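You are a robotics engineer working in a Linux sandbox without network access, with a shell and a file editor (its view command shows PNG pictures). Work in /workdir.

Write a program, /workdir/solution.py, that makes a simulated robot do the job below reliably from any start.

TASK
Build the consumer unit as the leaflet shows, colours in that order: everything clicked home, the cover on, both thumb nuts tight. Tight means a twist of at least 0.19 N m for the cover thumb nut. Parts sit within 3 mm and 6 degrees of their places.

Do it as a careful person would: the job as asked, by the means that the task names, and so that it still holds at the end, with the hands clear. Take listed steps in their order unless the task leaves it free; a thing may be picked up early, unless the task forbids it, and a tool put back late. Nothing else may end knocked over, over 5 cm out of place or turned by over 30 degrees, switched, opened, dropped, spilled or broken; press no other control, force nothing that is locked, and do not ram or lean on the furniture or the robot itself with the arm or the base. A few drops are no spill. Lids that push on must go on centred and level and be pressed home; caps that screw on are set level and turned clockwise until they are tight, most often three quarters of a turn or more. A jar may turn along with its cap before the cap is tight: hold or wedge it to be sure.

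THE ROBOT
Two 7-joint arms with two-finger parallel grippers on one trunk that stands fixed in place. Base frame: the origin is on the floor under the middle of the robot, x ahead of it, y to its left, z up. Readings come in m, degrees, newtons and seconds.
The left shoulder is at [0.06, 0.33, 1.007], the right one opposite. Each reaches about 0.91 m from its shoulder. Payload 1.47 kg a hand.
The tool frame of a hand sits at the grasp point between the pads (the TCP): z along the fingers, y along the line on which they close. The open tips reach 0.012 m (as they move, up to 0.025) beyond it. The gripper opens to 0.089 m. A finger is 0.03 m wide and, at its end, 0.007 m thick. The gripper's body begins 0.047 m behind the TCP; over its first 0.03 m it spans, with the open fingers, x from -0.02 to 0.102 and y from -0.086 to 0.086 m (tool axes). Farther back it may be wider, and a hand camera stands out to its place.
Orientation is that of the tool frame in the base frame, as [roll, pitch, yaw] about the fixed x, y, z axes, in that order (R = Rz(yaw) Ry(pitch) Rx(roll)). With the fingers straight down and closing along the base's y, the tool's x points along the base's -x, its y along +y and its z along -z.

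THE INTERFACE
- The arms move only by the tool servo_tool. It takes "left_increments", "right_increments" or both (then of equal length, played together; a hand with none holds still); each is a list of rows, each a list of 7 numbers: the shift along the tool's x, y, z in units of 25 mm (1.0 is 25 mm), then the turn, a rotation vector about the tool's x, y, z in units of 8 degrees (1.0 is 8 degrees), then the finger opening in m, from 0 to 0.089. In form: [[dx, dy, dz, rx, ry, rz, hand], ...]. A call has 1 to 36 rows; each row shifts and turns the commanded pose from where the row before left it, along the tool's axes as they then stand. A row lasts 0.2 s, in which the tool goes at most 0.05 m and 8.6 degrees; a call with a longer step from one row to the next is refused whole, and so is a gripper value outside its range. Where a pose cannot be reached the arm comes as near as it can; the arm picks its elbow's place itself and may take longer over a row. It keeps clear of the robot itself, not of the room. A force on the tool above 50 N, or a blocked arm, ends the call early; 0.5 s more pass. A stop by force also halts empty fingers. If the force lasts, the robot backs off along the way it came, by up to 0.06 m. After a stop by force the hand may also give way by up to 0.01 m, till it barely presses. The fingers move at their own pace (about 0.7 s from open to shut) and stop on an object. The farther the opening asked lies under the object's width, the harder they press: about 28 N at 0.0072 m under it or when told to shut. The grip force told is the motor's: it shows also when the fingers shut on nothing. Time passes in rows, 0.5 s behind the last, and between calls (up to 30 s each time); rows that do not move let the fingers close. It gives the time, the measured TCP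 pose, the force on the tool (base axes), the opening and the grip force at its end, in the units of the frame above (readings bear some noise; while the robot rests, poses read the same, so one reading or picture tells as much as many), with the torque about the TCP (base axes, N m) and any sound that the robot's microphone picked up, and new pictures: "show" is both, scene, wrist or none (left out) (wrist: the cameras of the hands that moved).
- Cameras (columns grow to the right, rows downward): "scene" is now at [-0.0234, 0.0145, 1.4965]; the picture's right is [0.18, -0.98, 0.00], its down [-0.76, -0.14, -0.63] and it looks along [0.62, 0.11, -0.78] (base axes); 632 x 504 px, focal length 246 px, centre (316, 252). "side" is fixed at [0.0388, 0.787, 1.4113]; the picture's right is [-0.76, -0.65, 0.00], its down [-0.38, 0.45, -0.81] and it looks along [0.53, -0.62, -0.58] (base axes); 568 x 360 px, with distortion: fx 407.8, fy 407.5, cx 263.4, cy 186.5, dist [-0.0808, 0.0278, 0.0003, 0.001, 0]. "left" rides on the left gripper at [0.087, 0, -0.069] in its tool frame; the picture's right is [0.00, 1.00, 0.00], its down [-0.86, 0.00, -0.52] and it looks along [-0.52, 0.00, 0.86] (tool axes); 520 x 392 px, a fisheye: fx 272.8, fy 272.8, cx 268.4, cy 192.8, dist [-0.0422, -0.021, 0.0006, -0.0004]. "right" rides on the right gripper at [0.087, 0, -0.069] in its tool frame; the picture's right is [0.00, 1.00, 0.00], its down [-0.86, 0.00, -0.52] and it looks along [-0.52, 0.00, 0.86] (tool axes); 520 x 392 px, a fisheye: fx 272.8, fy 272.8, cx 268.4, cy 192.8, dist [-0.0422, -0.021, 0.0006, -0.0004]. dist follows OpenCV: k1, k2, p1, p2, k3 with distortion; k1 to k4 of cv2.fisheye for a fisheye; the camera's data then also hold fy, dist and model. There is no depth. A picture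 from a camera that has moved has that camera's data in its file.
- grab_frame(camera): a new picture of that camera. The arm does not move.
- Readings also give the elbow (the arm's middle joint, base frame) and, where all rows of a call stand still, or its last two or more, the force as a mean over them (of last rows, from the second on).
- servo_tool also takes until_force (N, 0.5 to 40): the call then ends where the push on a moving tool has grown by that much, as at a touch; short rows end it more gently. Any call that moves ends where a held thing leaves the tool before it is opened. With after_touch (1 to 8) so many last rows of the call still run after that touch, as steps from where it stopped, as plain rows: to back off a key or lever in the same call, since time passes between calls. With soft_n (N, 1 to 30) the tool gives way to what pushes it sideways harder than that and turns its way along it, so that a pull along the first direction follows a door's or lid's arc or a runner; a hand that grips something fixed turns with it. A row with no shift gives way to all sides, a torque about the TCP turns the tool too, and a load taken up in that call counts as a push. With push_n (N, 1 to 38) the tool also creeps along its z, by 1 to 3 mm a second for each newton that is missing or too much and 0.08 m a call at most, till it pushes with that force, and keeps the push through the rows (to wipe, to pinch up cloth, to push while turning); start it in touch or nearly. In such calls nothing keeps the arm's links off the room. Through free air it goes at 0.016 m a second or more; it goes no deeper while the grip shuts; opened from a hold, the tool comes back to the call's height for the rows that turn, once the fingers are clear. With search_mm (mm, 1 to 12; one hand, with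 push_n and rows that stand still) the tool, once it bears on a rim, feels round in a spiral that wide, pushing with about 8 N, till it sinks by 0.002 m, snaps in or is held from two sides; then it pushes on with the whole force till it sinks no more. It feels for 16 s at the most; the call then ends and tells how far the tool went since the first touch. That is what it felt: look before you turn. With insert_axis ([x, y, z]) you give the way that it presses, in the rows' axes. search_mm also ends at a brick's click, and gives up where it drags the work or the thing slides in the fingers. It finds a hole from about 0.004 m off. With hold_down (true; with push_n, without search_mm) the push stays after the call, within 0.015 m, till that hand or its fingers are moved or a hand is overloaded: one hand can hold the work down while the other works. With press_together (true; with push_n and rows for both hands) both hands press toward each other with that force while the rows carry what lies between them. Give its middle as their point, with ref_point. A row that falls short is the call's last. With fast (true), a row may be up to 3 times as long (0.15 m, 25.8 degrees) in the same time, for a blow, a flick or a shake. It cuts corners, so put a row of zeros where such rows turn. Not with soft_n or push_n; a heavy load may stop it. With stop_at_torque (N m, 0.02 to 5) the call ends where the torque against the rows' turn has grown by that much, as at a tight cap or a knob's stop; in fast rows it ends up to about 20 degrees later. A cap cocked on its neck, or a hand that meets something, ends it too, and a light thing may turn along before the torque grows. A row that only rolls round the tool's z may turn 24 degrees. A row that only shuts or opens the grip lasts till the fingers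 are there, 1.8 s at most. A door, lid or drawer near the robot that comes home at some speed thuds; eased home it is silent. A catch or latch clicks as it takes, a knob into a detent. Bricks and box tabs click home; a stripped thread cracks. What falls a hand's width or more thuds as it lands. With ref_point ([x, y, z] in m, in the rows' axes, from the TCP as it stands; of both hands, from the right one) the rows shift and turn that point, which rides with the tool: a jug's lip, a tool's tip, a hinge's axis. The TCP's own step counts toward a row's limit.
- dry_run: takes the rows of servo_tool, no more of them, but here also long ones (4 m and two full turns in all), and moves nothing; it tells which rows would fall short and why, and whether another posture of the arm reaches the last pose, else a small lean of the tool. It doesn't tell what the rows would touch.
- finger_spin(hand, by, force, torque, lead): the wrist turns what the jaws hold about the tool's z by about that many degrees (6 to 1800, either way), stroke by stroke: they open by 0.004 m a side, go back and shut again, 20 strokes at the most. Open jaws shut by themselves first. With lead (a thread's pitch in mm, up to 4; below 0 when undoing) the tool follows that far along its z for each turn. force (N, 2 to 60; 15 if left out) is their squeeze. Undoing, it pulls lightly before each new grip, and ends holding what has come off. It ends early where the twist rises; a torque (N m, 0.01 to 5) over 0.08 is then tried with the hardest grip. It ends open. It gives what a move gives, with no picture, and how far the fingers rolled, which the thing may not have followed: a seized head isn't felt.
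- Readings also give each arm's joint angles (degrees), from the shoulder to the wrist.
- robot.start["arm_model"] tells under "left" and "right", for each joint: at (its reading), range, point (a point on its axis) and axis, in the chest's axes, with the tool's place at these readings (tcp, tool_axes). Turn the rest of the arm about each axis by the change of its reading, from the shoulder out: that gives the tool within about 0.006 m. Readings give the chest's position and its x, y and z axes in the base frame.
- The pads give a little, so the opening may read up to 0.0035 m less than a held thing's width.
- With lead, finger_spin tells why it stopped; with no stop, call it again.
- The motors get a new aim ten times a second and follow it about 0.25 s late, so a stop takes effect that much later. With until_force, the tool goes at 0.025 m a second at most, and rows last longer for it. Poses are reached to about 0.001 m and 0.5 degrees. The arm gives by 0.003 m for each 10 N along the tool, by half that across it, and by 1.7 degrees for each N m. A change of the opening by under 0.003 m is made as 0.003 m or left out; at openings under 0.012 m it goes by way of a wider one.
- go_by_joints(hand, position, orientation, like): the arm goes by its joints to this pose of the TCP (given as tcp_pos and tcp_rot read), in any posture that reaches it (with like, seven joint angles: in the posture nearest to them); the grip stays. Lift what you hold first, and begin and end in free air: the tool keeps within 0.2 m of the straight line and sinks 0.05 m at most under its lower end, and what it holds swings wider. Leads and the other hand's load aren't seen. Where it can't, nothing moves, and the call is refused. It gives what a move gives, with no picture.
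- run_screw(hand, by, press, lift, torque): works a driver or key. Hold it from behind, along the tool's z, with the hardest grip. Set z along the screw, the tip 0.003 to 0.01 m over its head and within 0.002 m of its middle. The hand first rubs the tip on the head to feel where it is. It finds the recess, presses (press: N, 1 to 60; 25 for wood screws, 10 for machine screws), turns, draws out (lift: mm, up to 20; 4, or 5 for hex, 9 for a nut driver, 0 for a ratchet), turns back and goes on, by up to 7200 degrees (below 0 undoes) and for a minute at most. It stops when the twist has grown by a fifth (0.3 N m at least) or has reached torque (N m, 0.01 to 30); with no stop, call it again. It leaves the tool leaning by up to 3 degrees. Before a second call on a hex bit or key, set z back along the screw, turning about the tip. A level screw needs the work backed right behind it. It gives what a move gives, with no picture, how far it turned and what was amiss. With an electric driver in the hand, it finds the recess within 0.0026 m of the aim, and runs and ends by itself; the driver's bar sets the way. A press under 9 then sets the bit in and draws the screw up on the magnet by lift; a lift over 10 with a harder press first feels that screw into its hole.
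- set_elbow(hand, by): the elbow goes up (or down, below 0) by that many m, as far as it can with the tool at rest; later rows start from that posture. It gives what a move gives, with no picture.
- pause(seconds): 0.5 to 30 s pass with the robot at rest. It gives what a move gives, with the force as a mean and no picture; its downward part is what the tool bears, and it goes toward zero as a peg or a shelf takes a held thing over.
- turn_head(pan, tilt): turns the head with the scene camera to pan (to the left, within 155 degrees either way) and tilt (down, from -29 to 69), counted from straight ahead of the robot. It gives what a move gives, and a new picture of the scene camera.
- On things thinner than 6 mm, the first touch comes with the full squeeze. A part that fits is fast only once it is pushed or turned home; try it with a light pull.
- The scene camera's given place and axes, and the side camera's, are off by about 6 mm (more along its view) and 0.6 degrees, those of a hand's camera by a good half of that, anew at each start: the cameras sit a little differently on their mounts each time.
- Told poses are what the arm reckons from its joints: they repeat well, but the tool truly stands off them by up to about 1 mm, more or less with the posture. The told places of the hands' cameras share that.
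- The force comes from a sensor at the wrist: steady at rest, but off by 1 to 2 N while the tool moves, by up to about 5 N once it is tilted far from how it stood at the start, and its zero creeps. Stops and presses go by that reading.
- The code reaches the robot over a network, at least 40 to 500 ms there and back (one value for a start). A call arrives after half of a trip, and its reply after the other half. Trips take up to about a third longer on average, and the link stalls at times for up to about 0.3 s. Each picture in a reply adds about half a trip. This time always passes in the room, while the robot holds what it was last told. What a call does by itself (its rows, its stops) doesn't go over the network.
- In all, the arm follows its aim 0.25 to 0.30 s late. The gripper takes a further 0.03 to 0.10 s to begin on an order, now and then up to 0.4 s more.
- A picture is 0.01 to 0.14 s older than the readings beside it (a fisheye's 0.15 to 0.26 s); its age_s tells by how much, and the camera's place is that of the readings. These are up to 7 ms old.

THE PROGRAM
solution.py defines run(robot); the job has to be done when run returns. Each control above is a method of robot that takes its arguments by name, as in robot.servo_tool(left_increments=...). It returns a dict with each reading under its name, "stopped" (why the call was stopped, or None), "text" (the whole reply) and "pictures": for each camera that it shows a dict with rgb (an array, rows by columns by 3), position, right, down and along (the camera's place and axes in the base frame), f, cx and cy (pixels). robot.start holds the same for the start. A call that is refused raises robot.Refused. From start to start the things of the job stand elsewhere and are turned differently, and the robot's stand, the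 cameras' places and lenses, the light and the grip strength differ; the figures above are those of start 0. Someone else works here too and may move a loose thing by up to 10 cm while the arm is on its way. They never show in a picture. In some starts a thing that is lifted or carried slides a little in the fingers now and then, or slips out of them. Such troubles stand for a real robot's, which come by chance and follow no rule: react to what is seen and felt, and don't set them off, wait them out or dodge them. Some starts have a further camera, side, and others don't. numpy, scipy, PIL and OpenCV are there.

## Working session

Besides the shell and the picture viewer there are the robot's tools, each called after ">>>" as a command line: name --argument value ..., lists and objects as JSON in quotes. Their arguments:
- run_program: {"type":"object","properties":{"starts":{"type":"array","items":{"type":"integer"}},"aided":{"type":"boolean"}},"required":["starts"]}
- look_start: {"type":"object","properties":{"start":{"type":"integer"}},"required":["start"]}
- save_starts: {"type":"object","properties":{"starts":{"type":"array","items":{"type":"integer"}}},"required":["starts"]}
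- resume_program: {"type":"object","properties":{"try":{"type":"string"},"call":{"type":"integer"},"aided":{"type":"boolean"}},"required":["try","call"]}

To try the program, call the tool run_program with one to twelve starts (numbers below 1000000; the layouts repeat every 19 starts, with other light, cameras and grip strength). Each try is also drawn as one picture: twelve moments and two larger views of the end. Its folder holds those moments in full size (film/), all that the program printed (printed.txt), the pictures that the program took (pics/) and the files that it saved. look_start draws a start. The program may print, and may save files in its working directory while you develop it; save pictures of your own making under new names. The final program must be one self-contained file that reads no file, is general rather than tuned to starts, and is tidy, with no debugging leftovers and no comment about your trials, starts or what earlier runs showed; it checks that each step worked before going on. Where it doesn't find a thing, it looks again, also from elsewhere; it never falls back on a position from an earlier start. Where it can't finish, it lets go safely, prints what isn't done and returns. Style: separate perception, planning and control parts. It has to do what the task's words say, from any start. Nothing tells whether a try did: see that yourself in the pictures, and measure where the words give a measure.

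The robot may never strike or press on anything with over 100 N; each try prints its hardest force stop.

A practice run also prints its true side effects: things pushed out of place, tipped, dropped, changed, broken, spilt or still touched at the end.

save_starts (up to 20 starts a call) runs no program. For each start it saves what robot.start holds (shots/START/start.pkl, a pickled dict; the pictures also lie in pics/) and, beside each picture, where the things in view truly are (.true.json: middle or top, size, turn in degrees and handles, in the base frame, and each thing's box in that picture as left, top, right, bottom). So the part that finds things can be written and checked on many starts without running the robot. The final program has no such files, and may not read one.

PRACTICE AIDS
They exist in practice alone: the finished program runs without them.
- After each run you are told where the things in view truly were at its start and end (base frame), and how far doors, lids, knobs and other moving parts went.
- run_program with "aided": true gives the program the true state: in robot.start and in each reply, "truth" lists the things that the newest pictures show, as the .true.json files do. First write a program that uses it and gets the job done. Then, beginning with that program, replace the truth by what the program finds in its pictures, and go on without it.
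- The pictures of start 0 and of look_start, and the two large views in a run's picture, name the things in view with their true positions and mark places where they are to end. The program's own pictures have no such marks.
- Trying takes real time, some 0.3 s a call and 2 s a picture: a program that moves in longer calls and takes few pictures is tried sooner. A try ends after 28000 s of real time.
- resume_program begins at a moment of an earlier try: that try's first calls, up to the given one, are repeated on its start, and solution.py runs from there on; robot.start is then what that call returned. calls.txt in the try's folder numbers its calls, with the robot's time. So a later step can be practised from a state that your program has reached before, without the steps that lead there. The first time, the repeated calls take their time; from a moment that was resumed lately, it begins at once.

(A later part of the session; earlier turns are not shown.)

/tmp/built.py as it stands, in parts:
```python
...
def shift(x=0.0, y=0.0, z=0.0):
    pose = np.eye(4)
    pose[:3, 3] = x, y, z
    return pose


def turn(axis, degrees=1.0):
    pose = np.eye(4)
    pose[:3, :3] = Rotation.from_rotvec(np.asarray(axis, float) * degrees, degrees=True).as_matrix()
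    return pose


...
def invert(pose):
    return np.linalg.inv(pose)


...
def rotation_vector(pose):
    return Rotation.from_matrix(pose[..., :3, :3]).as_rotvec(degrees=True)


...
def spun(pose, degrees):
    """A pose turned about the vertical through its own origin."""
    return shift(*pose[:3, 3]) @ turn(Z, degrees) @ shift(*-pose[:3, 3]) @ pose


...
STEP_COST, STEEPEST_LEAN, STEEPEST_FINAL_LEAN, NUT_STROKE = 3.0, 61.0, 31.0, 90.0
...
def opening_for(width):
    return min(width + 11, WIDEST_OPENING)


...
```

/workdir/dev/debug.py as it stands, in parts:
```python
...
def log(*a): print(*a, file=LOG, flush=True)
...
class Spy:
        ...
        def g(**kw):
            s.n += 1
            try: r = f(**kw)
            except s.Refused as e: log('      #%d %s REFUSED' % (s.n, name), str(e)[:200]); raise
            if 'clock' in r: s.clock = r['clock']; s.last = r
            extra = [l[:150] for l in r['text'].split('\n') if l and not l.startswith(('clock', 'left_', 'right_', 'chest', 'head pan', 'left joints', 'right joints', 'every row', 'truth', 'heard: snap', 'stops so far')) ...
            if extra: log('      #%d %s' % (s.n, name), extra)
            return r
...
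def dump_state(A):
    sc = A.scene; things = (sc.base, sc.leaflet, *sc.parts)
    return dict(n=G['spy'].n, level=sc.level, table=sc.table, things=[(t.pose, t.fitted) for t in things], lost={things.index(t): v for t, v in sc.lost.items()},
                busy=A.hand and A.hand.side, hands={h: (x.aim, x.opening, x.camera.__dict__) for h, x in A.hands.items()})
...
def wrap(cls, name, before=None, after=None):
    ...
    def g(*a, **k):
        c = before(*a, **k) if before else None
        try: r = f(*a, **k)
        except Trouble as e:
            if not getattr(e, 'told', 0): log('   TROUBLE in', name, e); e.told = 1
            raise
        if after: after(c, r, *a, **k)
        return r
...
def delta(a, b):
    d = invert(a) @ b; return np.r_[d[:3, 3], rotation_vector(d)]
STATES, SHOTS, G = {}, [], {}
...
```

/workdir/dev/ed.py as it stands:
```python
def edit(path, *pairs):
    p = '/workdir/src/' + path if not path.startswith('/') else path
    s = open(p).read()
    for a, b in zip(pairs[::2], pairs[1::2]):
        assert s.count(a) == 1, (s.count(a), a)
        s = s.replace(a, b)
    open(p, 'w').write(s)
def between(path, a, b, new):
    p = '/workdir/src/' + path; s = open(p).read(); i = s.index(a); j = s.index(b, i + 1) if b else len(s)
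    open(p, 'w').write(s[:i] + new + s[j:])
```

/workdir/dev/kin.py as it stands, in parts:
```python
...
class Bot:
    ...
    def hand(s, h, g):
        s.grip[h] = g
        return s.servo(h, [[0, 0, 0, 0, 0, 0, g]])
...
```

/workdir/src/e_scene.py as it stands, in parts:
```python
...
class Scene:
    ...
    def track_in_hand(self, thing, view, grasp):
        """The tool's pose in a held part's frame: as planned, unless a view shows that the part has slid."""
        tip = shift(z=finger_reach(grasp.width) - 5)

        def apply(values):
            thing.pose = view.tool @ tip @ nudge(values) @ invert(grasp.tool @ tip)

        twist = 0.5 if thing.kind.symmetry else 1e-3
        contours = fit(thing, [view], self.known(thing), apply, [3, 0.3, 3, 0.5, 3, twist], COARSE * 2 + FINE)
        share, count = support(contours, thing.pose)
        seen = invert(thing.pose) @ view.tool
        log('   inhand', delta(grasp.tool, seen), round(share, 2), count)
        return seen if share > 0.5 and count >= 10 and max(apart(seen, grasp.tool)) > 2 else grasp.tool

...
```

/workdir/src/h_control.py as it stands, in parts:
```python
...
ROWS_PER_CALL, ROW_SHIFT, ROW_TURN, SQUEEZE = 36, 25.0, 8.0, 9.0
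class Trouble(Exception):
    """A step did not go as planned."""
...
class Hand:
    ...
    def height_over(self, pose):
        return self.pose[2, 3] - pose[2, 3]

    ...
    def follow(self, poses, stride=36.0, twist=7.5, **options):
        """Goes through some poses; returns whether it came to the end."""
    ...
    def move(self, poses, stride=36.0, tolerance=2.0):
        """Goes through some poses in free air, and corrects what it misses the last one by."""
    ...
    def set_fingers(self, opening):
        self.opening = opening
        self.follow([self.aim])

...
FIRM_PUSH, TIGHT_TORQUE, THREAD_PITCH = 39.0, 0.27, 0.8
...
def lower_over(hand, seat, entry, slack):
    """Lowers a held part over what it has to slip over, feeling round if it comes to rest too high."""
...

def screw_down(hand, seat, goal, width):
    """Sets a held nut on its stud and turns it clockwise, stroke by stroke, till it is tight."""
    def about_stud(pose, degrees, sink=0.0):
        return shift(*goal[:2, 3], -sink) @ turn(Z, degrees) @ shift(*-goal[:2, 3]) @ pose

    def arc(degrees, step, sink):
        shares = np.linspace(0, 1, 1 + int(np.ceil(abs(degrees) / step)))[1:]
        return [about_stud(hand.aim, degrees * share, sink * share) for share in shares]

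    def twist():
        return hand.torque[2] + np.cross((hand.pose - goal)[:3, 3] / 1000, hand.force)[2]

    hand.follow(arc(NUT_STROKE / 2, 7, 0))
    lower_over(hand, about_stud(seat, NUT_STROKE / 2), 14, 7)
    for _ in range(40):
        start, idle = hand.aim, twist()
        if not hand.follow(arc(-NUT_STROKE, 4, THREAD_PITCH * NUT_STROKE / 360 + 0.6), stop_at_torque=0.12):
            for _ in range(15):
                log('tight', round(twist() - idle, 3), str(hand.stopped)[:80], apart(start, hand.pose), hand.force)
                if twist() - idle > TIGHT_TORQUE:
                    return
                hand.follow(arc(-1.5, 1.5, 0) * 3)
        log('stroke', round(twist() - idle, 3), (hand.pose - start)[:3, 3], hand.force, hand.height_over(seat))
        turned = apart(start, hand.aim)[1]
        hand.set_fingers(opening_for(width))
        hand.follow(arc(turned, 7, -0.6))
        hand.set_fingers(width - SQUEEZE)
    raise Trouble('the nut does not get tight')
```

```bash
cd /workdir && cat src/c_vision.py; cat dev/mk.py; ls dev
```

```text
# ======================================================================================================
# Perception: pictures, colours, and fitting models to them
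# ======================================================================================================

CAMERA_ON_TOOL = pose_from([87, 0, -69], np.array([[0, 1, 0], [-0.8561, 0, -0.5168], [-0.5168, 0, 0.8561]]).T)

# For each colour: log(red / green), log(blue / green), their spread along and across that direction,
# and its brightness as a share of white: the least on a side face, the least on a top face, the most.
PALETTE = np.array([
    [0.20, -0.19, 0.065, 0.030, 0.22, 0.22, 0.80],    # table
    [0.01, -0.01, 0.040, 0.030, 0.30, 0.62, 1.50],    # white
    [-0.02, 0.04, 0.030, 0.025, 0.25, 0.45, 0.95],    # grey
    [-0.01, 0.05, 0.045, 0.040, 0.08, 0.22, 0.46],    # dark
    [-0.01, 0.03, 0.045, 0.040, 0.00, 0.00, 0.32],    # black
    [0.10, -0.08, 0.090, 0.060, 0.00, 0.00, 0.27],    # shadow
    [0.88, -0.05, 0.200, 0.080, 0.20, 0.45, 1.20],    # red
    [0.46, -0.75, 0.150, 0.070, 0.35, 0.65, 1.40],    # orange
    [0.19, -0.61, 0.100, 0.045, 0.30, 0.55, 1.40],    # brass
    [0.15, -0.97, 0.170, 0.045, 0.35, 0.55, 1.40],    # yellow
    [-0.45, -0.65, 0.140, 0.065, 0.12, 0.55, 1.20],   # lime
    [-0.54, -0.44, 0.150, 0.060, 0.20, 0.35, 0.85],   # green
    [-0.37, 0.51, 0.130, 0.065, 0.18, 0.45, 1.20],    # blue
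    [0.32, 0.56, 0.140, 0.055, 0.20, 0.40, 1.10],     # purple
    [0.50, -0.40, 0.110, 0.045, 0.45, 0.50, 1.30],    # copper
], np.float32)


def colour_features(rgb):
    """Chroma and brightness of white-balanced pixels."""
    logs = np.log(rgb + 0.06)
    return logs[..., 0] - logs[..., 1], logs[..., 2] - logs[..., 1], rgb.max(-1)


def likeness(features, colour, on_top=False):
    """How well pixels go with a colour (one, or one for each pixel), from 0 to 1."""
    red, blue, brightness = features
    mid_red, mid_blue, along, across, side_low, top_low, high = np.moveaxis(PALETTE[colour], -1, 0)
    low = top_low if on_top else side_low
    hue = np.arctan2(mid_blue, mid_red)
    red, blue = red - mid_red, blue - mid_blue
    misfit = (((red * np.cos(hue) + blue * np.sin(hue)) / along) ** 2
              + ((blue * np.cos(hue) - red * np.sin(hue)) / across) ** 2
              + ((brightness - np.clip(brightness, low, high)) / 0.05) ** 2)
    return 1 / (1 + (misfit / 5) ** 2)


def unlike(first, second):
    """Whether two colours can be told apart."""
    def typical(colour):
        return PALETTE[colour, 0], PALETTE[colour, 1], PALETTE[colour, 5:].mean(-1)
    return np.maximum(likeness(typical(first), second), likeness(typical(second), first)) < 0.4


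def white_of(rgb):
    """The mean of a picture's brightest neutral pixels that are not burnt out."""
    pixels = rgb[::3, ::3].reshape(-1, 3).astype(np.float32)
    pixels = pixels[pixels.max(1) < 250]
    darkest = pixels.min(1)
    low, high = np.percentile(darkest, [95, 99])
    return pixels[(darkest >= low) & (darkest <= high)].mean(0)


def sample(image, pixels):
    """An image's values at pixel positions of any array shape."""
    flat = np.nan_to_num(pixels.reshape(-1, 2)).astype(np.float32)
    padded = np.resize(flat, (-(-len(flat) // 1024), 1024, 2)) if len(flat) else np.zeros((1, 1, 2), np.float32)
    values = cv2.remap(image, padded, None, cv2.INTER_LINEAR)
    return values.reshape(-1, *image.shape[2:])[:len(flat)].reshape(pixels.shape[:-1] + image.shape[2:])


class Camera:
    """A hand's fisheye camera: its lens, the error of its mount and its colour cast."""

    def __init__(self, pictures):
        first = pictures[0]
        self.focus, self.middle = np.array([first['f'], first['fy']]), np.array([first['cx'], first['cy']])
        angles = np.linspace(0, 1.3, 1301)
        self.lens = angles, angles * (1 + sum(k * angles ** (2 * i + 2) for i, k in enumerate(first['dist'])))
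        self.mount = np.eye(4)
        cast = np.median([white / white.mean() for white in (white_of(p['rgb']) for p in pictures)], 0)
        self.cast = cast.astype(np.float32)
        rows, columns = np.indices(first['rgb'].shape[:2])
        self.field = ((np.hypot(columns - self.middle[0], rows - self.middle[1]) < 252)
                      & (rows > 2) & (rows < 335) & (columns > 2) & (columns < columns.max() - 2))

    def pixels(self, points):
        radius = np.hypot(points[..., 0], points[..., 1]) + 1e-9
        scale = np.interp(np.arctan2(radius, points[..., 2]), *self.lens, right=9) / radius
        return points[..., :2] * scale[..., None] * self.focus + self.middle

    def rays(self, pixels):
        flat = (pixels - self.middle) / self.focus
        radius = np.hypot(flat[..., 0], flat[..., 1]) + 1e-9
        angle = np.interp(radius, *self.lens[::-1])
        return np.concatenate([flat * (np.sin(angle) / radius)[..., None], np.cos(angle)[..., None]], -1)


class View:
    """One picture of a hand's camera, taken with the fingers at some opening."""

    def __init__(self, camera, picture, opening):
        self.camera = camera
        axes = np.array([picture['right'], picture['down'], picture['along']]).T
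        self.told = pose_from(np.array(picture['position']) * 1000, axes)
        self.tool = self.told @ invert(CAMERA_ON_TOOL)
        rgb = cv2.GaussianBlur(picture['rgb'].astype(np.float32), (0, 0), 0.6) / camera.cast
        darkest = rgb.min(-1)[camera.field]
        red, blue, _ = colour_features(rgb[camera.field] / 200)
        brown = rgb[camera.field][(red > 0.1) & (blue < -0.08), 1]
        table_white = 1.9 * np.median(brown) if len(brown) > 5000 else 0
        self.rgb = rgb / np.float32(max(np.percentile(darkest, 97), table_white))
        self.clear = self.clear_of_fingers(max(0, round(opening)))

    def clear_of_fingers(self, opening):
        """The mask of the pixels that show the room."""
        eye = invert(self.tool) @ self.pose
        height, width = self.camera.field.shape
        pixels = grid(np.arange(0, height, 2.0), np.arange(0, width, 2.0))[:, ::-1] + 0.5
        depth = finger_shape(opening, 1.0).cast(eye[:3, 3], self.camera.rays(pixels) @ eye[:3, :3].T)[0]
        free = np.isinf(depth).reshape(-(-height // 2), -1).repeat(2, 0).repeat(2, 1)[:height, :width]
        return (free & self.camera.field).astype(np.float32)

    @property
    def pose(self):
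        return self.told @ self.camera.mount

    @property
    def eye(self):
        return self.pose[:3, 3]

    def pixels(self, points):
        pose = self.pose
        return self.camera.pixels((points - pose[:3, 3]) @ pose[:3, :3])

    def rays(self, pixels):
        return self.camera.rays(pixels) @ self.pose[:3, :3].T

    def shows(self, pixels):
        return sample(self.clear, pixels) > 0.99

    def features(self, pixels):
        return colour_features(sample(self.rgb, pixels))

    def render(self, things, pixels):
        """Distance, colour, normal and index of the thing that each pixel should show; -1 for the table."""
        rays, eye = self.rays(pixels), self.eye
        depth, colour = np.full(len(rays), np.inf), np.full(len(rays), TABLE)
        normal, owner = np.zeros((len(rays), 3)), np.full(len(rays), -1)
        for index, thing in enumerate(things):
            distance, seen, facing = thing.cast(eye, rays)
            first = distance < depth
            depth[first], colour[first], normal[first], owner[first] = distance[first], seen[first], facing[first], index
        return depth, colour, normal, owner


class Contour:
    """The edges of a thing that a view should show, with the colours expected on their two sides."""

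    def __init__(self, view, thing, others):
        self.view = view
        points, directions = thing.kind.shape.edge_samples(max(1.5, thing.kind.shape.radius / 35))
        self.points, self.directions = points, directions
        pixels, normals, stretch = self.project(thing.pose)
        usable = view.shows(pixels + 2 * normals) & view.shows(pixels - 2 * normals) & (stretch > 0.3)
        points, directions, pixels, normals = (a[usable] for a in (points, directions, pixels, normals))
        sides = np.concatenate([pixels - 0.35 * normals, pixels + 0.35 * normals])
        depth, colour, facing, owner = (a.reshape(2, len(points), *a.shape[1:])
                                        for a in view.render([thing, *others], sides))
        distance = np.linalg.norm(carry(thing.pose, points) - view.eye, axis=1)
        touching = (owner == 0) & (np.abs(depth - distance) < 2)
        in_front = (depth < distance - 2).any(0)
        creased = (colour[0] != colour[1]) | ((facing[0] * facing[1]).sum(1) < 0.7) | ~touching.all(0)
        keep = touching.any(0) & ~in_front & creased
        self.points, self.directions, self.colours = points[keep], directions[keep], colour[:, keep]
        wide = np.concatenate([pixels[keep] - 1.8 * normals[keep], pixels[keep] + 1.8 * normals[keep]])
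        broad = (view.render([thing, *others], wide)[1].reshape(2, -1) == self.colours).all(0)
        self.contrasting = broad & unlike(*self.colours)

    def project(self, pose):
        """Pixels of the edge points, the edges' normals there, and how little the edges are foreshortened."""
        world = carry(pose, self.points)
        pixels = self.view.pixels(world)
        step = self.view.pixels(world + 0.1 * self.directions @ pose[:3, :3].T) - pixels
        scale = 10 * np.linalg.norm(world - self.view.eye, axis=1) / self.view.camera.focus[0]
        return pixels, unit(step)[:, ::-1] * [-1, 1], np.linalg.norm(step, axis=1) * scale

    def by_colour(self, pixels, normals, reach):
        """Offsets along the normals at which the expected change of colour is seen, and its strength."""
        steps = np.arange(-reach - 2, reach + 2.01, 0.5)
        line = pixels[:, None] + steps[:, None] * normals[:, None]
        features = self.view.features(line)
        lead = likeness(features, self.colours[0][:, None]) - likeness(features, self.colours[1][:, None])
        total = np.cumsum(np.pad(lead * self.view.shows(line), ((0, 0), (1, 0))), 1)
        change = ((total[:, 4:-5] - total[:, :-9]) - (total[:, 9:] - total[:, 5:-4])) / 8
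        best = (change * (1 - 0.3 * (steps[4:-4] / reach) ** 2)).argmax(1)
        return steps[4:-4][best], np.maximum(change[np.arange(len(best)), best], 0) * self.contrasting

    def by_gradient(self, pixels, normals, reach):
        """Offsets along the normals at which the picture has an edge, and its strength."""
        steps = np.arange(-reach - 1, reach + 1.01, 0.5)
        line = pixels[:, None] + steps[:, None] * normals[:, None]
        along = normals[:, None, ::-1] * [1, -1]
        profile = sum(sample(self.view.rgb, line + k * along) for k in (-1, 0, 1)) / 3
        slope = np.linalg.norm(profile[:, 2:] - profile[:, :-2], axis=2)
        before, middle, after = slope[:, :-2], slope[:, 1:-1], slope[:, 2:]
        peaks = ((middle >= before) & (middle > after)) * middle * np.exp(-(steps[2:-2] / reach) ** 2)
        rows, best = np.arange(len(pixels)), peaks.argmax(1)
        low, top, high = before[rows, best], middle[rows, best], after[rows, best]
        offsets = steps[2:-2][best] + np.clip(0.25 * (low - high) / (low - 2 * top + high - 1e-9), -0.5, 0.5)
        return offsets, np.clip((top - 0.025) / 0.12, 0, 1) * (peaks[rows, best] > 0)

    def support(self, pose):
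        """For each edge point between unlike colours, whether the picture shows that edge there."""
        pixels, normals, _ = self.project(pose)
        return (self.by_colour(pixels, normals, 1.5)[1] > 0.2)[self.contrasting]


COARSE = ((Contour.by_colour, 10), (Contour.by_colour, 6), (Contour.by_colour, 4))
FINE = ((Contour.by_colour, 3), (Contour.by_gradient, 2), (Contour.by_gradient, 1.5))


def fit(thing, views, others, apply, spread, stages):
    """Adjusts some values till the thing's edges lie on those of the pictures, and returns the contours.

    apply(values) moves the thing (or the cameras); spread tells how far from zero each value may well be.
    """
    values, stiffness = np.zeros(len(spread)), 1 / np.square(spread)
    for number, (measure, reach) in enumerate(stages):
        apply(values)
        if number % 2 == 0:
            contours = [c for c in (Contour(view, thing, others) for view in views) if len(c.points)]
        if not contours:
            return []
        projected = [contour.project(thing.pose)[:2] for contour in contours]
        offsets, weights = map(np.concatenate, zip(*(measure(c, *p, reach) for c, p in zip(contours, projected))))
        pixels, normals = map(np.concatenate, zip(*projected))

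        def travel(trial):
            apply(trial)
            moved = np.concatenate([c.view.pixels(carry(thing.pose, c.points)) for c in contours])
            return ((moved - pixels) * normals).sum(1)

        slopes = np.stack([travel(values + 0.01 * step) / 0.01 for step in np.eye(len(values))], 1)
        change = np.zeros(len(values))
        for tolerance in (1.0, 0.5, 0.3, 0.25):
            robust = weights / (1 + ((offsets - slopes @ change) / (tolerance * reach)) ** 2)
            change = np.linalg.solve((slopes.T * robust) @ slopes + np.diag(stiffness),
                                     (slopes.T * robust) @ offsets - stiffness * values)
        values = values + change
    apply(values)
    return contours


def support(contours, pose):
    """The share of a thing's expected edges that the pictures show, and their number."""
    seen = np.concatenate([contour.support(pose) for contour in contours] + [np.zeros(0, bool)])
    return seen.sum() / max(len(seen), 1), len(seen)


def fit_standing(thing, views, others, stages, spread=(10, 10, 10)):
    """Fits a thing's place and turn at its present height; returns its support."""
    start, middle = thing.pose, thing.centre
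    spins_freely = not thing.kind.symmetry and thing.rest == 0

    def apply(values):
        thing.pose = shift(*middle) @ shift(*values[:2]) @ turn(Z, values[2]) @ shift(*-middle) @ start

    contours = fit(thing, views, others, apply, [*spread[:2], 1e-3 if spins_freely else spread[2]], stages)
    return support(contours, thing.pose)

"""mk.py [run-folder call] [+extra.py]: builds solution.py with the development wrapper; 'final' builds it bare."""
import sys, glob, pickle, base64
src = ''.join(open(f).read() for f in sorted(glob.glob('/workdir/src/*.py')))
args = [a for a in sys.argv[1:] if not a.startswith('+')]
if args != ['final']:
    state, n0 = None, 0
    if args:
        n0 = int(args[1]); S = pickle.load(open(f'/workdir/{args[0]}/states.pkl', 'rb'))[n0]; state = base64.b64encode(pickle.dumps(S)).decode()
    src += open('/workdir/dev/debug.py').read() + f'STATE, N0 = {state!r}, {n0}\n'
    src += ''.join(open(a[1:]).read() for a in sys.argv[1:] if a.startswith('+'))
compile(src, 'solution.py', 'exec'); open('/workdir/solution.py', 'w').write(src)
ba.py
base.py
cam.py
debug.py
e1.py
e10.py
e2.py
e3.py
e4.py
e5.py
e6.py
e7.py
e8.py
e9.py
ed.py
fit.py
fitbase.py
fitparts.py
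kin.py
lib.py
mk.py
plan_all.py
sheet.py
show.py
show2.py
up.py
x_drift.py
x_elbow.py
```

```bash
cd /workdir && cat dev/debug.py dev/ed.py dev/lib.py dev/show2.py dev/x_drift.py; ls runs; ls runs/018_start6 | head -20
```

```text
# ---- development wrapper
import pickle, base64, time, traceback
np.set_printoptions(precision=1, suppress=True, linewidth=200)
LOG = open('log.txt', 'w')
def log(*a): print(*a, file=LOG, flush=True)
KINDS = {k.name: k for k in list(globals().values()) if isinstance(k, Kind)}
class Spy:
    def __init__(s, robot, n0): s.r, s.n, s.clock, s.start, s.Refused, s.last = robot, n0, 0, robot.start, robot.Refused, None
    def __getattr__(s, name):
        f = getattr(s.r, name)
        def g(**kw):
            s.n += 1
            try: r = f(**kw)
            except s.Refused as e: log('      #%d %s REFUSED' % (s.n, name), str(e)[:200]); raise
            if 'clock' in r: s.clock = r['clock']; s.last = r
            extra = [l[:150] for l in r['text'].split('\n') if l and not l.startswith(('clock', 'left_', 'right_', 'chest', 'head pan', 'left joints', 'right joints', 'every row', 'truth', 'heard: snap', 'stops so far')) and 'as much as was asked' not in l]
            if extra: log('      #%d %s' % (s.n, name), extra)
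            return r
        return g
def dump_state(A):
    sc = A.scene; things = (sc.base, sc.leaflet, *sc.parts)
    return dict(n=G['spy'].n, level=sc.level, table=sc.table, things=[(t.pose, t.fitted) for t in things], lost={things.index(t): v for t, v in sc.lost.items()},
                busy=A.hand and A.hand.side, hands={h: (x.aim, x.opening, x.camera.__dict__) for h, x in A.hands.items()})
def load_state(A, S):
    sc = A.scene; things = (sc.base, sc.leaflet, *sc.parts); sc.level, sc.table = S['level'], S['table']
    for t, (p, f) in zip(things, S['things']): t.pose, t.fitted = p, f
    sc.lost = {things[i]: v for i, v in S['lost'].items()}; A.hand = A.hands.get(S['busy'])
    for h, (aim, op, cam) in S['hands'].items():
        x = A.hands[h]; x.aim, x.opening = aim, op; x.camera = Camera.__new__(Camera); x.camera.__dict__.update(cam)
def wrap(cls, name, before=None, after=None):
    f = getattr(cls, name) if not isinstance(cls, dict) else cls[name]
    def g(*a, **k):
        c = before(*a, **k) if before else None
        try: r = f(*a, **k)
        except Trouble as e:
            if not getattr(e, 'told', 0): log('   TROUBLE in', name, e); e.told = 1
            raise
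        if after: after(c, r, *a, **k)
        return r
    if isinstance(cls, dict): cls[name] = g
    else: setattr(cls, name, g)
def delta(a, b):
    d = invert(a) @ b; return np.r_[d[:3, 3], rotation_vector(d)]
STATES, SHOTS, G = {}, [], {}
def b_plan(*a):
    STATES[G['spy'].n] = dump_state(G['A']); return time.process_time()
def a_plan(t, st, sc, kind, *r):
    G.pop('seat', 0); R = G['spy']
    if st is None: return log('#%d NO PLAN' % R.n, kind.name)
    g = st.grasp; a, b = st.source @ g.tool, st.target @ g.tool
    log(f'#{R.n} t{R.clock:.0f} {st.part.kind.name} r{st.part.rest} {st.source[:2, 3].round()} {st.side} w{g.width:.0f} lean {lean_of(a):.0f}/{lean_of(b):.0f} roll {Posture(st.side, a).roll:.0f}/{Posture(st.side, b).roll:.0f}',
        'FINAL' if st.final else f'-> {st.target[:2, 3].round()}', 'tip', (g.tool @ shift(z=finger_reach(g.width)))[:3, 3], f'c{st.cost:.1f} cpu{time.process_time() - t:.1f}')
wrap(globals(), 'choose_step', b_plan, a_plan)
def a_snap(c, r, h):
    d = dict(r[0]); A = G['A']; d.update(hand=h.side, gap=r[1] / 1000, tag=h.robot.n, state=dump_state(A) if all(x.camera for x in A.hands.values()) else None, truth=h.robot.last.get('truth'),
        held=A.held and (A.scene.parts.index(A.held.part), A.held.grasp.tool, A.held.grasp.width))
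    d['rgb'] = cv2.imencode('.png', d['rgb'])[1]; SHOTS.append(d)
wrap(Hand, 'snap', None, a_snap)
def a_swing(c, r, h, tool, joints, *a):
    if np.abs(h.joints - joints).max() > 12 or apart(h.pose, tool)[0] > 3: log('      swing #%d off' % h.robot.n, joints.round(), h.joints.round(), np.round(apart(h.pose, tool), 1))
wrap(Hand, 'swing', None, a_swing)
wrap(Scene, 'check', lambda s, v, t: t.pose, lambda p, r, s, v, t: log('   check #%d' % G['spy'].n, 'lost' if t.pose is None else delta(p, t.pose), [x.kind.name for x in s.lost] or ''))
wrap(Scene, 'track_base', lambda s, v: s.base.pose, lambda p, r, s, v: log('   base #%d' % G['spy'].n, delta(p, s.base.pose)[[0, 1, 5]], s.base.pose[:2, 3]))
def a_feel(c, r, h, poses, force, stride=5):
    if 'seat' in G: log('     feel', force, r, G['A'].scene.base.pose[:3, :3].T @ (h.pose - G['seat'])[:3, 3], 'CLICK' * h.clicked, 'gap %.1f' % h.gap)
    elif r and (force > 3 or abs(h.height_over(poses[-1]) - 10) > 1.5): log('     feel', force, 'stopped %.1f above' % h.height_over(poses[-1]))
wrap(Hand, 'feel', None, a_feel)
for fn in ('click_home', 'lower_over', 'screw_down', 'press_home'):
    if fn in globals(): wrap(globals(), fn, lambda h, seat, *a: G.update(seat=seat), lambda *a: G.pop('seat', 0))
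wrap(globals(), 'pick_up', lambda *a: G.pop('seat', 0), lambda c, r, h, tool, w: abs(h.gap - w) > 0.6 and log('   picked gap %.1f' % h.gap))
for fn in ('take', 'install', 'put_down', 'empty_hand', 'park'): wrap(Assembly, fn)
wrap(Assembly, 'find_again', lambda A, t: A.scene.lost.get(t), lambda c, r, A, t: log('   found again #%d' % G['spy'].n, t.kind.name, c, '->', None if t.pose is None else (t.centre, t.rest)))
def a_survey(c, r, A):
    sc = A.scene; log('survey: level', sc.level, 'base', sc.base.pose[:2, 3], 'missing', [t.kind.name for t in (sc.leaflet, *sc.parts) if t.pose is None], 'cpu %.0f' % time.process_time())
wrap(Assembly, 'survey', None, a_survey)
_init = Assembly.__init__
def init(A, robot):
    _init(A, robot); G['A'] = A
    if STATE: load_state(A, pickle.loads(base64.b64decode(STATE)))
Assembly.__init__ = init
_run = run
def run(robot):
    spy = G['spy'] = Spy(robot, N0)
    try: _run(spy)
    except Exception: log(traceback.format_exc()[-700:]); print('EXC', traceback.format_exc()[-100:])
    log('end #%d t%.0f cpu %.0f' % (spy.n, spy.clock, time.process_time()), 'loose', [p.kind.name for p in G['A'].scene.loose()])
    pickle.dump(STATES, open('states.pkl', 'wb')); pickle.dump(SHOTS, open('shots.pkl', 'wb'))
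def edit(path, *pairs):
    p = '/workdir/src/' + path if not path.startswith('/') else path
    s = open(p).read()
    for a, b in zip(pairs[::2], pairs[1::2]):
        assert s.count(a) == 1, (s.count(a), a)
        s = s.replace(a, b)
    open(p, 'w').write(s)
def between(path, a, b, new):
    p = '/workdir/src/' + path; s = open(p).read(); i = s.index(a); j = s.index(b, i + 1) if b else len(s)
    open(p, 'w').write(s[:i] + new + s[j:])
import sys, glob, pickle, time, re, os
_src = ''.join(open(f).read() for f in sorted(glob.glob('/workdir/src/*.py')))
open('/tmp/built.py', 'w').write(_src)
exec(compile(_src, '/tmp/built.py', 'exec'))
np.set_printoptions(precision=2, suppress=True, linewidth=200)
def load(s, path=None):
    S = pickle.load(open(path or f'/workdir/data/s{s}.pkl', 'rb'))
    cams = {h: Camera([d for d in S if d['hand'] == h]) for h in ('left', 'right') if any(d['hand'] == h for d in S)}
    V = []
    for d in S:
        if d['hand'] not in cams: continue
        v = View(cams[d['hand']], d, d['gap'] * 1000); v.raw = d['rgb']; v.hand = d['hand']; v.tag = d['tag']; V.append(v)
    return cams, V
def truth(s):
    out = []; cur = None
    for l in open('/workdir/data/all.txt'):
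        if l.startswith('=='): cur = int(l.split()[-1]); continue
        if cur == s % 19:
            m = re.match(r'\s*(.*?) (\[.*?\]) (\[.*?\]) (\S+) (\S+)', l)
            out.append((m[1], np.array(eval(m[2])) * 1000, float(m[4]), float(m[5])))
    return out
def overlay(v, things, sc=2, fingers=True):
    raw = v.raw if hasattr(v, 'raw') else np.clip(v.rgb * 220, 0, 255).astype(np.uint8)
    im = cv2.resize(raw[:, :, ::-1], None, fx=sc, fy=sc, interpolation=cv2.INTER_CUBIC).copy()
    if fingers:
        cs, _ = cv2.findContours(cv2.resize(v.clear, None, fx=sc, fy=sc).astype(np.uint8), cv2.RETR_LIST, cv2.CHAIN_APPROX_NONE); cv2.drawContours(im, cs, -1, (0, 255, 255), 1)
    for t in things:
        c = Contour(v, t, [o for o in things if o is not t])
        if not len(c.points): continue
        for u, k in zip((c.project(t.pose)[0] + 0.5) * sc - 0.5, c.contrasting):
            cv2.circle(im, (int(u[0] * 16), int(u[1] * 16)), 10, (255, 0, 255) if k else (255, 255, 0), -1, cv2.LINE_AA, 4)
    return im
def sheet(ims, cols, fn):
    H = max(i.shape[0] for i in ims); W = max(i.shape[1] for i in ims)
    m = np.zeros((H * -(-len(ims) // cols), W * min(cols, len(ims)), 3), np.uint8)
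    for j, i in enumerate(ims): m[j // cols * H:j // cols * H + i.shape[0], j % cols * W:j % cols * W + i.shape[1]] = i
    cv2.imwrite(fn, m)
KINDS = {k.name: k for k in list(globals().values()) if isinstance(k, Kind)}
def scene(s, views=True):
    T, m, tb = pickle.load(open(f'/workdir/data/scene{s}.pkl', 'rb')); sc = Scene(); sc.table = tb
    for t, (n, p) in zip((sc.base, sc.leaflet, *sc.parts), T): t.pose = p
    if not views: return sc
    cams, V = load(s)
    for h in cams: cams[h].mount = m[h]
    return sc, V
def shots(run):
    S = pickle.load(open(glob.glob(f'/workdir/runs/{run}*')[0] + '/shots.pkl', 'rb'))
    for d in S: d['rgb'] = cv2.imdecode(d['rgb'], 1)
    return {d['tag']: d for d in S}
def restore(S):
    sc = Scene(); things = (sc.base, sc.leaflet, *sc.parts); sc.level, sc.table = S['level'], S['table']
    for t, (p, f) in zip(things, S['things']): t.pose, t.fitted = p, f
    cams = {}
    for h, (aim, op, cam) in S['hands'].items(): cams[h] = Camera.__new__(Camera); cams[h].__dict__.update(cam)
    return sc, cams
def view_of(d):
    sc, cams = restore(d['state']); v = View(cams[d['hand']], d, d['gap'] * 1000); v.raw = d['rgb']; v.hand = d['hand']; return sc, v
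"""show2.py run:call ...  crops round the fingertips (env CROP=x0,y0,x1,y1)"""
exec(open('dev/lib.py').read())
ims = []; scale = float(os.environ.get('SC', 2)); cache = {}
x0, y0, x1, y1 = map(int, os.environ.get('CROP', '130,90,400,330').split(','))
for a in sys.argv[1:]:
    r, n = a.split(':'); S = cache.setdefault(r, None) or shots(r); cache[r] = S; d = S[int(n)]
    if d['state'] and not os.environ.get('RAW'):
        sc, v = view_of(d)
        if d.get('held'): sc.parts[d['held'][0]].pose = v.tool @ invert(d['held'][1])
        im = overlay(v, sc.known(), scale, False)
    else: im = cv2.resize(d['rgb'][:, :, ::-1], None, fx=scale, fy=scale, interpolation=cv2.INTER_CUBIC)
    im = im[int(y0 * scale):int(y1 * scale), int(x0 * scale):int(x1 * scale)].copy()
    cv2.putText(im, a[4:], (5, 20), 0, 0.6, (0, 255, 255), 2); ims.append(im)
sheet(ims, int(os.environ.get('COLS', 3)), 'v/a.png')

def run(robot):
    spy = G['spy'] = Spy(robot, 0); A = Assembly(spy); h = A.hands['left']; Hand.swing = Hand.swing
    for side, x in A.hands.items(): x.swing(PARKING[side], Posture(side, PARKING[side]).joints())
    p = shift(620, 250, 950) @ turn(Z, -20) @ turn(X, 180)
    for name, opt, fingers, sink in (('plain', {}, 0, 0), ('sink', {}, 0, 0.8), ('torque', dict(stop_at_torque=0.12), 0, 0), ('fingers', {}, 1, 0), ('until', dict(until_force=10), 0, 0)):
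        h.swing(p, Posture('left', p).joints()); out = []
        for k in range(4):
            h.follow([raised(spun(h.aim, -90), -sink)], **opt); out.append((h.pose - h.aim)[:3, 3])
            if fingers: h.set_fingers(34)
            h.follow([raised(spun(h.aim, 90), sink)]); out.append((h.pose - h.aim)[:3, 3])
            if fingers: h.set_fingers(14)
        log(name, *out, spy.clock)
002_start1
003_start0
004_start1
004_start2
004_start3
004_start4
004_start5
004_start6
005_start0
006_start0
007_start0
008_start0
009_start0
010_start0
011_start0
012_start0
012_start1
012_start2
012_start3
012_start4
012_start5
012_start6
012_start7
012_start8
012_start9
013_start10
013_start11
013_start12
013_start13
013_start14
013_start15
013_start16
013_start17
013_start18
014_start0
015_start0
016_start0
017_start0
018_start0
018_start3
018_start4
018_start5
018_start6
018_start9
019_start6
calls.txt
film
film.png
log.txt
pics
printed.txt
shots.pkl
solution.py
states.pkl
```

```bash
cd /workdir && awk 'NR>=0' runs/018_start6/log.txt | sed -n '/^ *64[0-9] /,$p' | head -90 | cut -c1-260
```

```text
(no output)
```

```bash
cd /workdir && grep -n "thumb nut" runs/018_start6/log.txt | head -3; L=$(grep -n "thumb nut" runs/018_start6/log.txt | head -1 | cut -d: -f1); sed -n "$((L-8)),$((L+40))p" runs/018_start6/log.txt | cut -c1-240; sed -n 645,665p runs/018_start6/calls.txt | cut -c1-250
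```

```text
162:#640 t1447 thumb nut r0 [518. 253.] left w23 lean 0/0 roll 10/-52 FINAL tip [0.  0.  3.5] c3.8 cpu3.4
209:#884 t2063 thumb nut r0 [754. -49.] right w23 lean 20/20 roll 52/-30 -> [515. 180.] tip [-2.   0.   6.8] c9.9 cpu1.9
212:#897 t2090 thumb nut r0 [515. 180.] left w23 lean 0/0 roll 48/-52 FINAL tip [0.  0.  3.5] c3.8 cpu1.9
   inhand [-0.4  0.2  0.2  0.2  0.6 -0.1] 0.94 146
   base #615 [-0.4 -0.1 -0. ] [694.8 135. ]
     feel 39.0 False [ 0.8 -0.2 -0.9] CLICK gap 45.1
#620 t1411 cover r0 [697. 526.] left w28 lean 0/0 roll -40/28 FINAL tip [131.2 -12.9  27. ] c5.0 cpu0.6
   check #626 [ 0.   0.4  0.   0.   0.  -0. ] 
   inhand [-0.4 -0.  -0.7  0.1 -0.1 -0. ] 0.86 175
   base #633 [ 0.7 -0.3  0. ] [694.5 134.3]
     feel 6 True [0.4 0.2 0. ]  gap 27.2
#640 t1447 thumb nut r0 [518. 253.] left w23 lean 0/0 roll 10/-52 FINAL tip [0.  0.  3.5] c3.8 cpu3.4
   check #645 [ 0.3 -0.3  0.   0.   0.  -0. ] 
   inhand [-1.2 -0.1  1.  -0.   2.2  0. ] 0.82 61
   base #651 [0.7 0.3 0. ] [694.9 133.6]
     feel 6 True [-0.5  0.9  6.5]  gap 23.2
stroke 0.001 [-0.2 -0.2 -0.2] [-3.   5.3  1.2] 6.3014634932352465
stroke -0.007 [-0.3  0.4  1.5] [-0.8  4.2  1.2] 7.80146349323536
stroke -0.019 [-0.5  0.1  3. ] [0.5 5.4 0.9] 9.101463493235315
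stroke 0.017 [-0.3  0.3  5.3] [-0.7  7.3  1.2] 11.201463493235337
stroke 0.019 [-2.2 -7.5  9. ] [-2.2  0.7  7. ] 14.701463493235337
stroke 0.04 [-2.7 -9.1  9.6] [-1.6  0.   4.1] 15.101463493235315
stroke -0.009 [-2.5 -9.7  9.8] [ 0.5 -0.3  0.6] 15.101463493235315
stroke -0.009 [ -3.4 -11.4  11.2] [ 0.6 -0.1  0.4] 16.30146349323536
stroke -0.008 [ -4.1 -12.7  12.4] [ 0.6 -0.1  0.4] 17.30146349323536
stroke -0.012 [ -3.5 -13.5  14.4] [ 0.7 -0.2  0.4] 19.101463493235315
stroke -0.008 [ -4.5 -14.4  15.5] [ 0.7 -0.5  0.6] 20.001463493235292
stroke -0.016 [ -4.8 -16.3  17.7] [0.4 0.  0.5] 22.001463493235292
stroke -0.001 [ -5.7 -16.9  18.3] [ 0.7 -0.1  0.3] 22.40146349323527
stroke -0.01 [ -6.3 -18.5  20.3] [ 0.7 -0.3  0.4] 24.201463493235337
stroke -0.021 [ -6.4 -19.6  22. ] [ 0.5 -0.1  0.3] 25.701463493235337
stroke -0.014 [ -6.9 -20.2  23.2] [ 0.4 -0.3  0.2] 26.701463493235337
stroke -0.01 [ -7.6 -22.2  24.4] [ 0.5 -0.3  0.3] 27.701463493235337
stroke -0.015 [ -8.1 -23.1  25.6] [ 0.5 -0.3  0.4] 28.701463493235337
stroke -0.013 [ -8.9 -24.3  27.7] [ 0.6 -0.4  0.4] 30.601463493235315
stroke -0.008 [ -9.1 -25.1  28.8] [ 0.6 -0.2  0.2] 31.501463493235292
stroke -0.007 [ -9.8 -26.8  30.7] [ 0.7 -0.5  0.5] 33.20146349323534
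stroke -0.008 [-10.4 -27.6  32. ] [ 0.7 -0.3  0.4] 34.30146349323536
stroke 0.001 [-11.1 -29.1  33.7] [ 0.5 -0.4  0.5] 35.80146349323536
stroke -0.015 [-11.2 -30.2  35.6] [ 0.5 -0.7  0.3] 37.50146349323529
stroke -0.001 [-11.8 -31.4  36.8] [ 0.4 -0.7  0.6] 38.50146349323529
stroke -0.008 [-12.3 -32.7  38.5] [ 0.  -0.5  0.5] 40.001463493235406
stroke 0.002 [-13.4 -34.4  39.7] [ 0.3 -0.6  0.6] 41.001463493235406
stroke -0.009 [-13.4 -34.9  41.5] [ 0.5 -0.3  0.4] 42.601463493235315
stroke 0.005 [-14.3 -37.1  42.6] [ 0.3 -0.7  0.3] 43.50146349323529
stroke -0.021 [-14.7 -37.7  44.6] [ 0.2 -0.6  0.5] 45.30146349323536
stroke -0.0 [-14.8 -38.7  46.3] [ 0.3 -0.6  0.3] 46.80146349323536
stroke -0.025 [-15.  -40.5  47.9] [ 0.3 -0.6  0.6] 48.20146349323534
stroke -0.032 [-16.3 -40.5  49. ] [ 0.1 -0.8  0.4] 49.101463493235315
stroke -0.007 [-16.5 -42.1  51.2] [ 0.3 -0.7  0.4] 51.101463493235315
stroke 0.005 [-17.  -43.   52.4] [ 0.3 -0.8  0.8] 52.101463493235315
stroke 0.0 [-17.6 -44.6  53.2] [ 0.2 -0.6  0.5] 52.70146349323534
645 1462.2 s servo_tool
646 1464.2 s servo_tool
647 1466.4 s go_by_joints
648 1467.6 s servo_tool
649 1469.0 s servo_tool
650 1470.6 s servo_tool
651 1472.9 s servo_tool
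652 1474.0 s servo_tool
653 1475.3 s servo_tool
654 1476.5 s servo_tool
655 1478.6 s servo_tool
656 1484.0 s servo_tool
657 1485.7 s servo_tool
658 1489.0 s servo_tool
659 1490.2 s servo_tool
660 1495.6 s servo_tool
661 1497.3 s servo_tool
662 1500.7 s servo_tool
663 1502.7 s servo_tool
664 1508.1 s servo_tool
665 1509.7 s servo_tool
```

```bash
cd /workdir && python - <<'EOF'
exec(open('dev/ed.py').read())
between('h_control.py', 'def screw_down', None, '''def screw_down(hand, seat, goal, width):
    """Sets a held nut on its stud and turns it clockwise, stroke by stroke, till it is tight."""
    def about_stud(degrees, height):
        return shift(*goal[:2, 3], height) @ turn(Z, degrees) @ shift(*-goal[:2, 3]) @ seat

    def arc(start, end, step):
        """Poses from one (angle, height) to another."""
        count = max(1, int(np.ceil(abs(end[0] - start[0]) / step)))
        return [about_stud(*point) for point in np.linspace(start, end, count + 1)[1:]]

    def angle():
        return rotation_vector(hand.pose @ invert(seat))[2]

    def twist():
        return hand.torque[2] + np.cross((hand.pose - goal)[:3, 3] / 1000, hand.force)[2]

    half, sink = NUT_STROKE / 2, THREAD_PITCH * NUT_STROKE / 360
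    hand.move(arc((0, hand.height_over(seat)), (half, hand.height_over(seat)), 7))
    lower_over(hand, about_stud(half, 0), 14, 7)
    height = hand.height_over(seat) - 0.5
    for _ in range(40):
        idle, hand.aim = twist(), hand.pose
        if not hand.follow(arc((half, height), (-half, height - sink - 0.5), 4), stop_at_torque=0.08):
            for _ in range(15):
                if twist() - idle > TIGHT_TORQUE:
                    return
                hand.follow([spun(hand.aim, -1.5)] * 3)
        height = max(height - sink, 0.5)
        hand.set_fingers(opening_for(width))
        hand.aim = hand.pose
        hand.move(arc((angle(), height), (half, height), 7), tolerance=0.7)
        hand.set_fingers(width - SQUEEZE)
    raise Trouble('the nut does not get tight')
''')
edit('e_scene.py', "        log('   inhand', delta(grasp.tool, seen), round(share, 2), count)\n", "")
edit('/workdir/dev/debug.py', "for fn in ('click_home',", '''def a_follow(c, r, h, poses, *a, **k):
    if G.get('verbose'): log('       #%d' % h.robot.n, len(poses), k or '', '' if r else 'STOP', 'off', (h.pose - poses[-1])[:3, 3], 'h %.1f a %.1f' % (h.height_over(G['verbose'][0]), rotation_vector(h.pose @ invert(G['verbose'][0]))[2]), 'F', h.force, 'T %.3f' % (h.torque[2] + np.cross((h.pose - G['verbose'][1])[:3, 3] / 1000, h.force)[2]), 'gap %.1f' % h.gap)
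wrap(Hand, 'follow', None, a_follow)
wrap(globals(), 'screw_down', lambda h, seat, goal, w: G.update(verbose=(seat, goal)), lambda *a: G.pop('verbose', 0))
_support = support
def support(contours, pose):
    G['support'] = r = _support(contours, pose); return r
wrap(Scene, 'track_in_hand', None, lambda c, r, s, t, v, g: log('   inhand', delta(g.tool, invert(t.pose) @ v.tool), np.round(G['support'], 2), 'used' * (r is not g.tool)))
for fn in ('click_home',''', "    STATES[G['spy'].n] = dump_state(G['A']); return", "    G.pop('verbose', 0); STATES[G['spy'].n] = dump_state(G['A']); return")
EOF
cat > dev/x_short.py <<'EOF'

STEPS_PER_PART = 2
EOF
python dev/mk.py runs/018_start6 640 +dev/x_short.py
```

```text
(no output)
```

>>> resume_program --try "018_start6" --call 640 --aided true

```text
start 6: the program ran to its end; ended at 2015 s after 272 calls; force stops 0; side effects: none; picture: runs/020_start6/film.png
truly, at the start (base frame, m): consumer unit cover middle [0.698, 0.526, 0.761], turned -121.0 degrees; main switch module middle [0.504, -0.288, 0.758], turned -114.0 degrees; surge module middle [0.747, -0.282, 0.749], turned 112.0 degrees; earth leakage module middle [0.881, -0.118, 0.758], turned -78.0 degrees; purple breaker middle [0.628, -0.123, 0.778], turned -76.0 degrees; purple breaker middle [0.502, -0.075, 0.778], turned -74.0 degrees; blue breaker middle [0.748, -0.197, 0.778], turned -99.0 degrees; yellow breaker middle [0.643, -0.174, 0.778], turned -99.0 degrees; green breaker middle [0.655, -0.078, 0.778], turned -91.0 degrees; green breaker middle [0.522, -0.154, 0.778], turned -91.0 degrees; neutral bar middle [0.52, 0.069, 0.747], turned 155.0 degrees; earth bar middle [0.457, 0.17, 0.747], turned -119.0 degrees; cable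 grommet middle [0.559, -0.019, 0.751], turned 107.0 degrees; cable grommet middle [0.748, -0.1, 0.751], turned -45.0 degrees; blanking plate middle [0.641, -0.26, 0.75], turned -111.0 degrees; cover thumb nut middle [0.519, 0.253, 0.747], turned -49.0 degrees
truly, at the end (base frame, m): consumer unit cover middle [0.695, 0.134, 0.788], turned -90.0 degrees; main switch module middle [0.683, 0.234, 0.794], turned -90.0 degrees; surge module middle [0.683, 0.207, 0.789], turned -90.0 degrees; earth leakage module middle [0.683, 0.18, 0.794], turned -90.0 degrees; purple breaker middle [0.683, 0.135, 0.793], turned -90.0 degrees; purple breaker middle [0.683, 0.153, 0.793], turned -90.0 degrees; blue breaker middle [0.683, 0.117, 0.793], turned -90.0 degrees; yellow breaker middle [0.683, 0.099, 0.793], turned -90.0 degrees; green breaker middle [0.683, 0.063, 0.793], turned -90.0 degrees; green breaker middle [0.683, 0.081, 0.793], turned -90.0 degrees; neutral bar middle [0.757, 0.213, 0.76], turned -90.0 degrees; earth bar middle [0.757, 0.107, 0.76], turned 90.0 degrees; cable grommet middle [0.62, 0.165, 0.752], turned 92.0 degrees; cable grommet middle [0.62, 0.095, 0.752], turned -59.0 degrees; blanking plate middle [0.641, -0.26, 0.75], turned -111.0 degrees; cover thumb nut middle [0.623, 0.255, 0.816], turned -69.0 degrees
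Stopped, as the thumb nut could not be brought to its place. Not fitted: thumb nut, blanking plate, blanking plate
```

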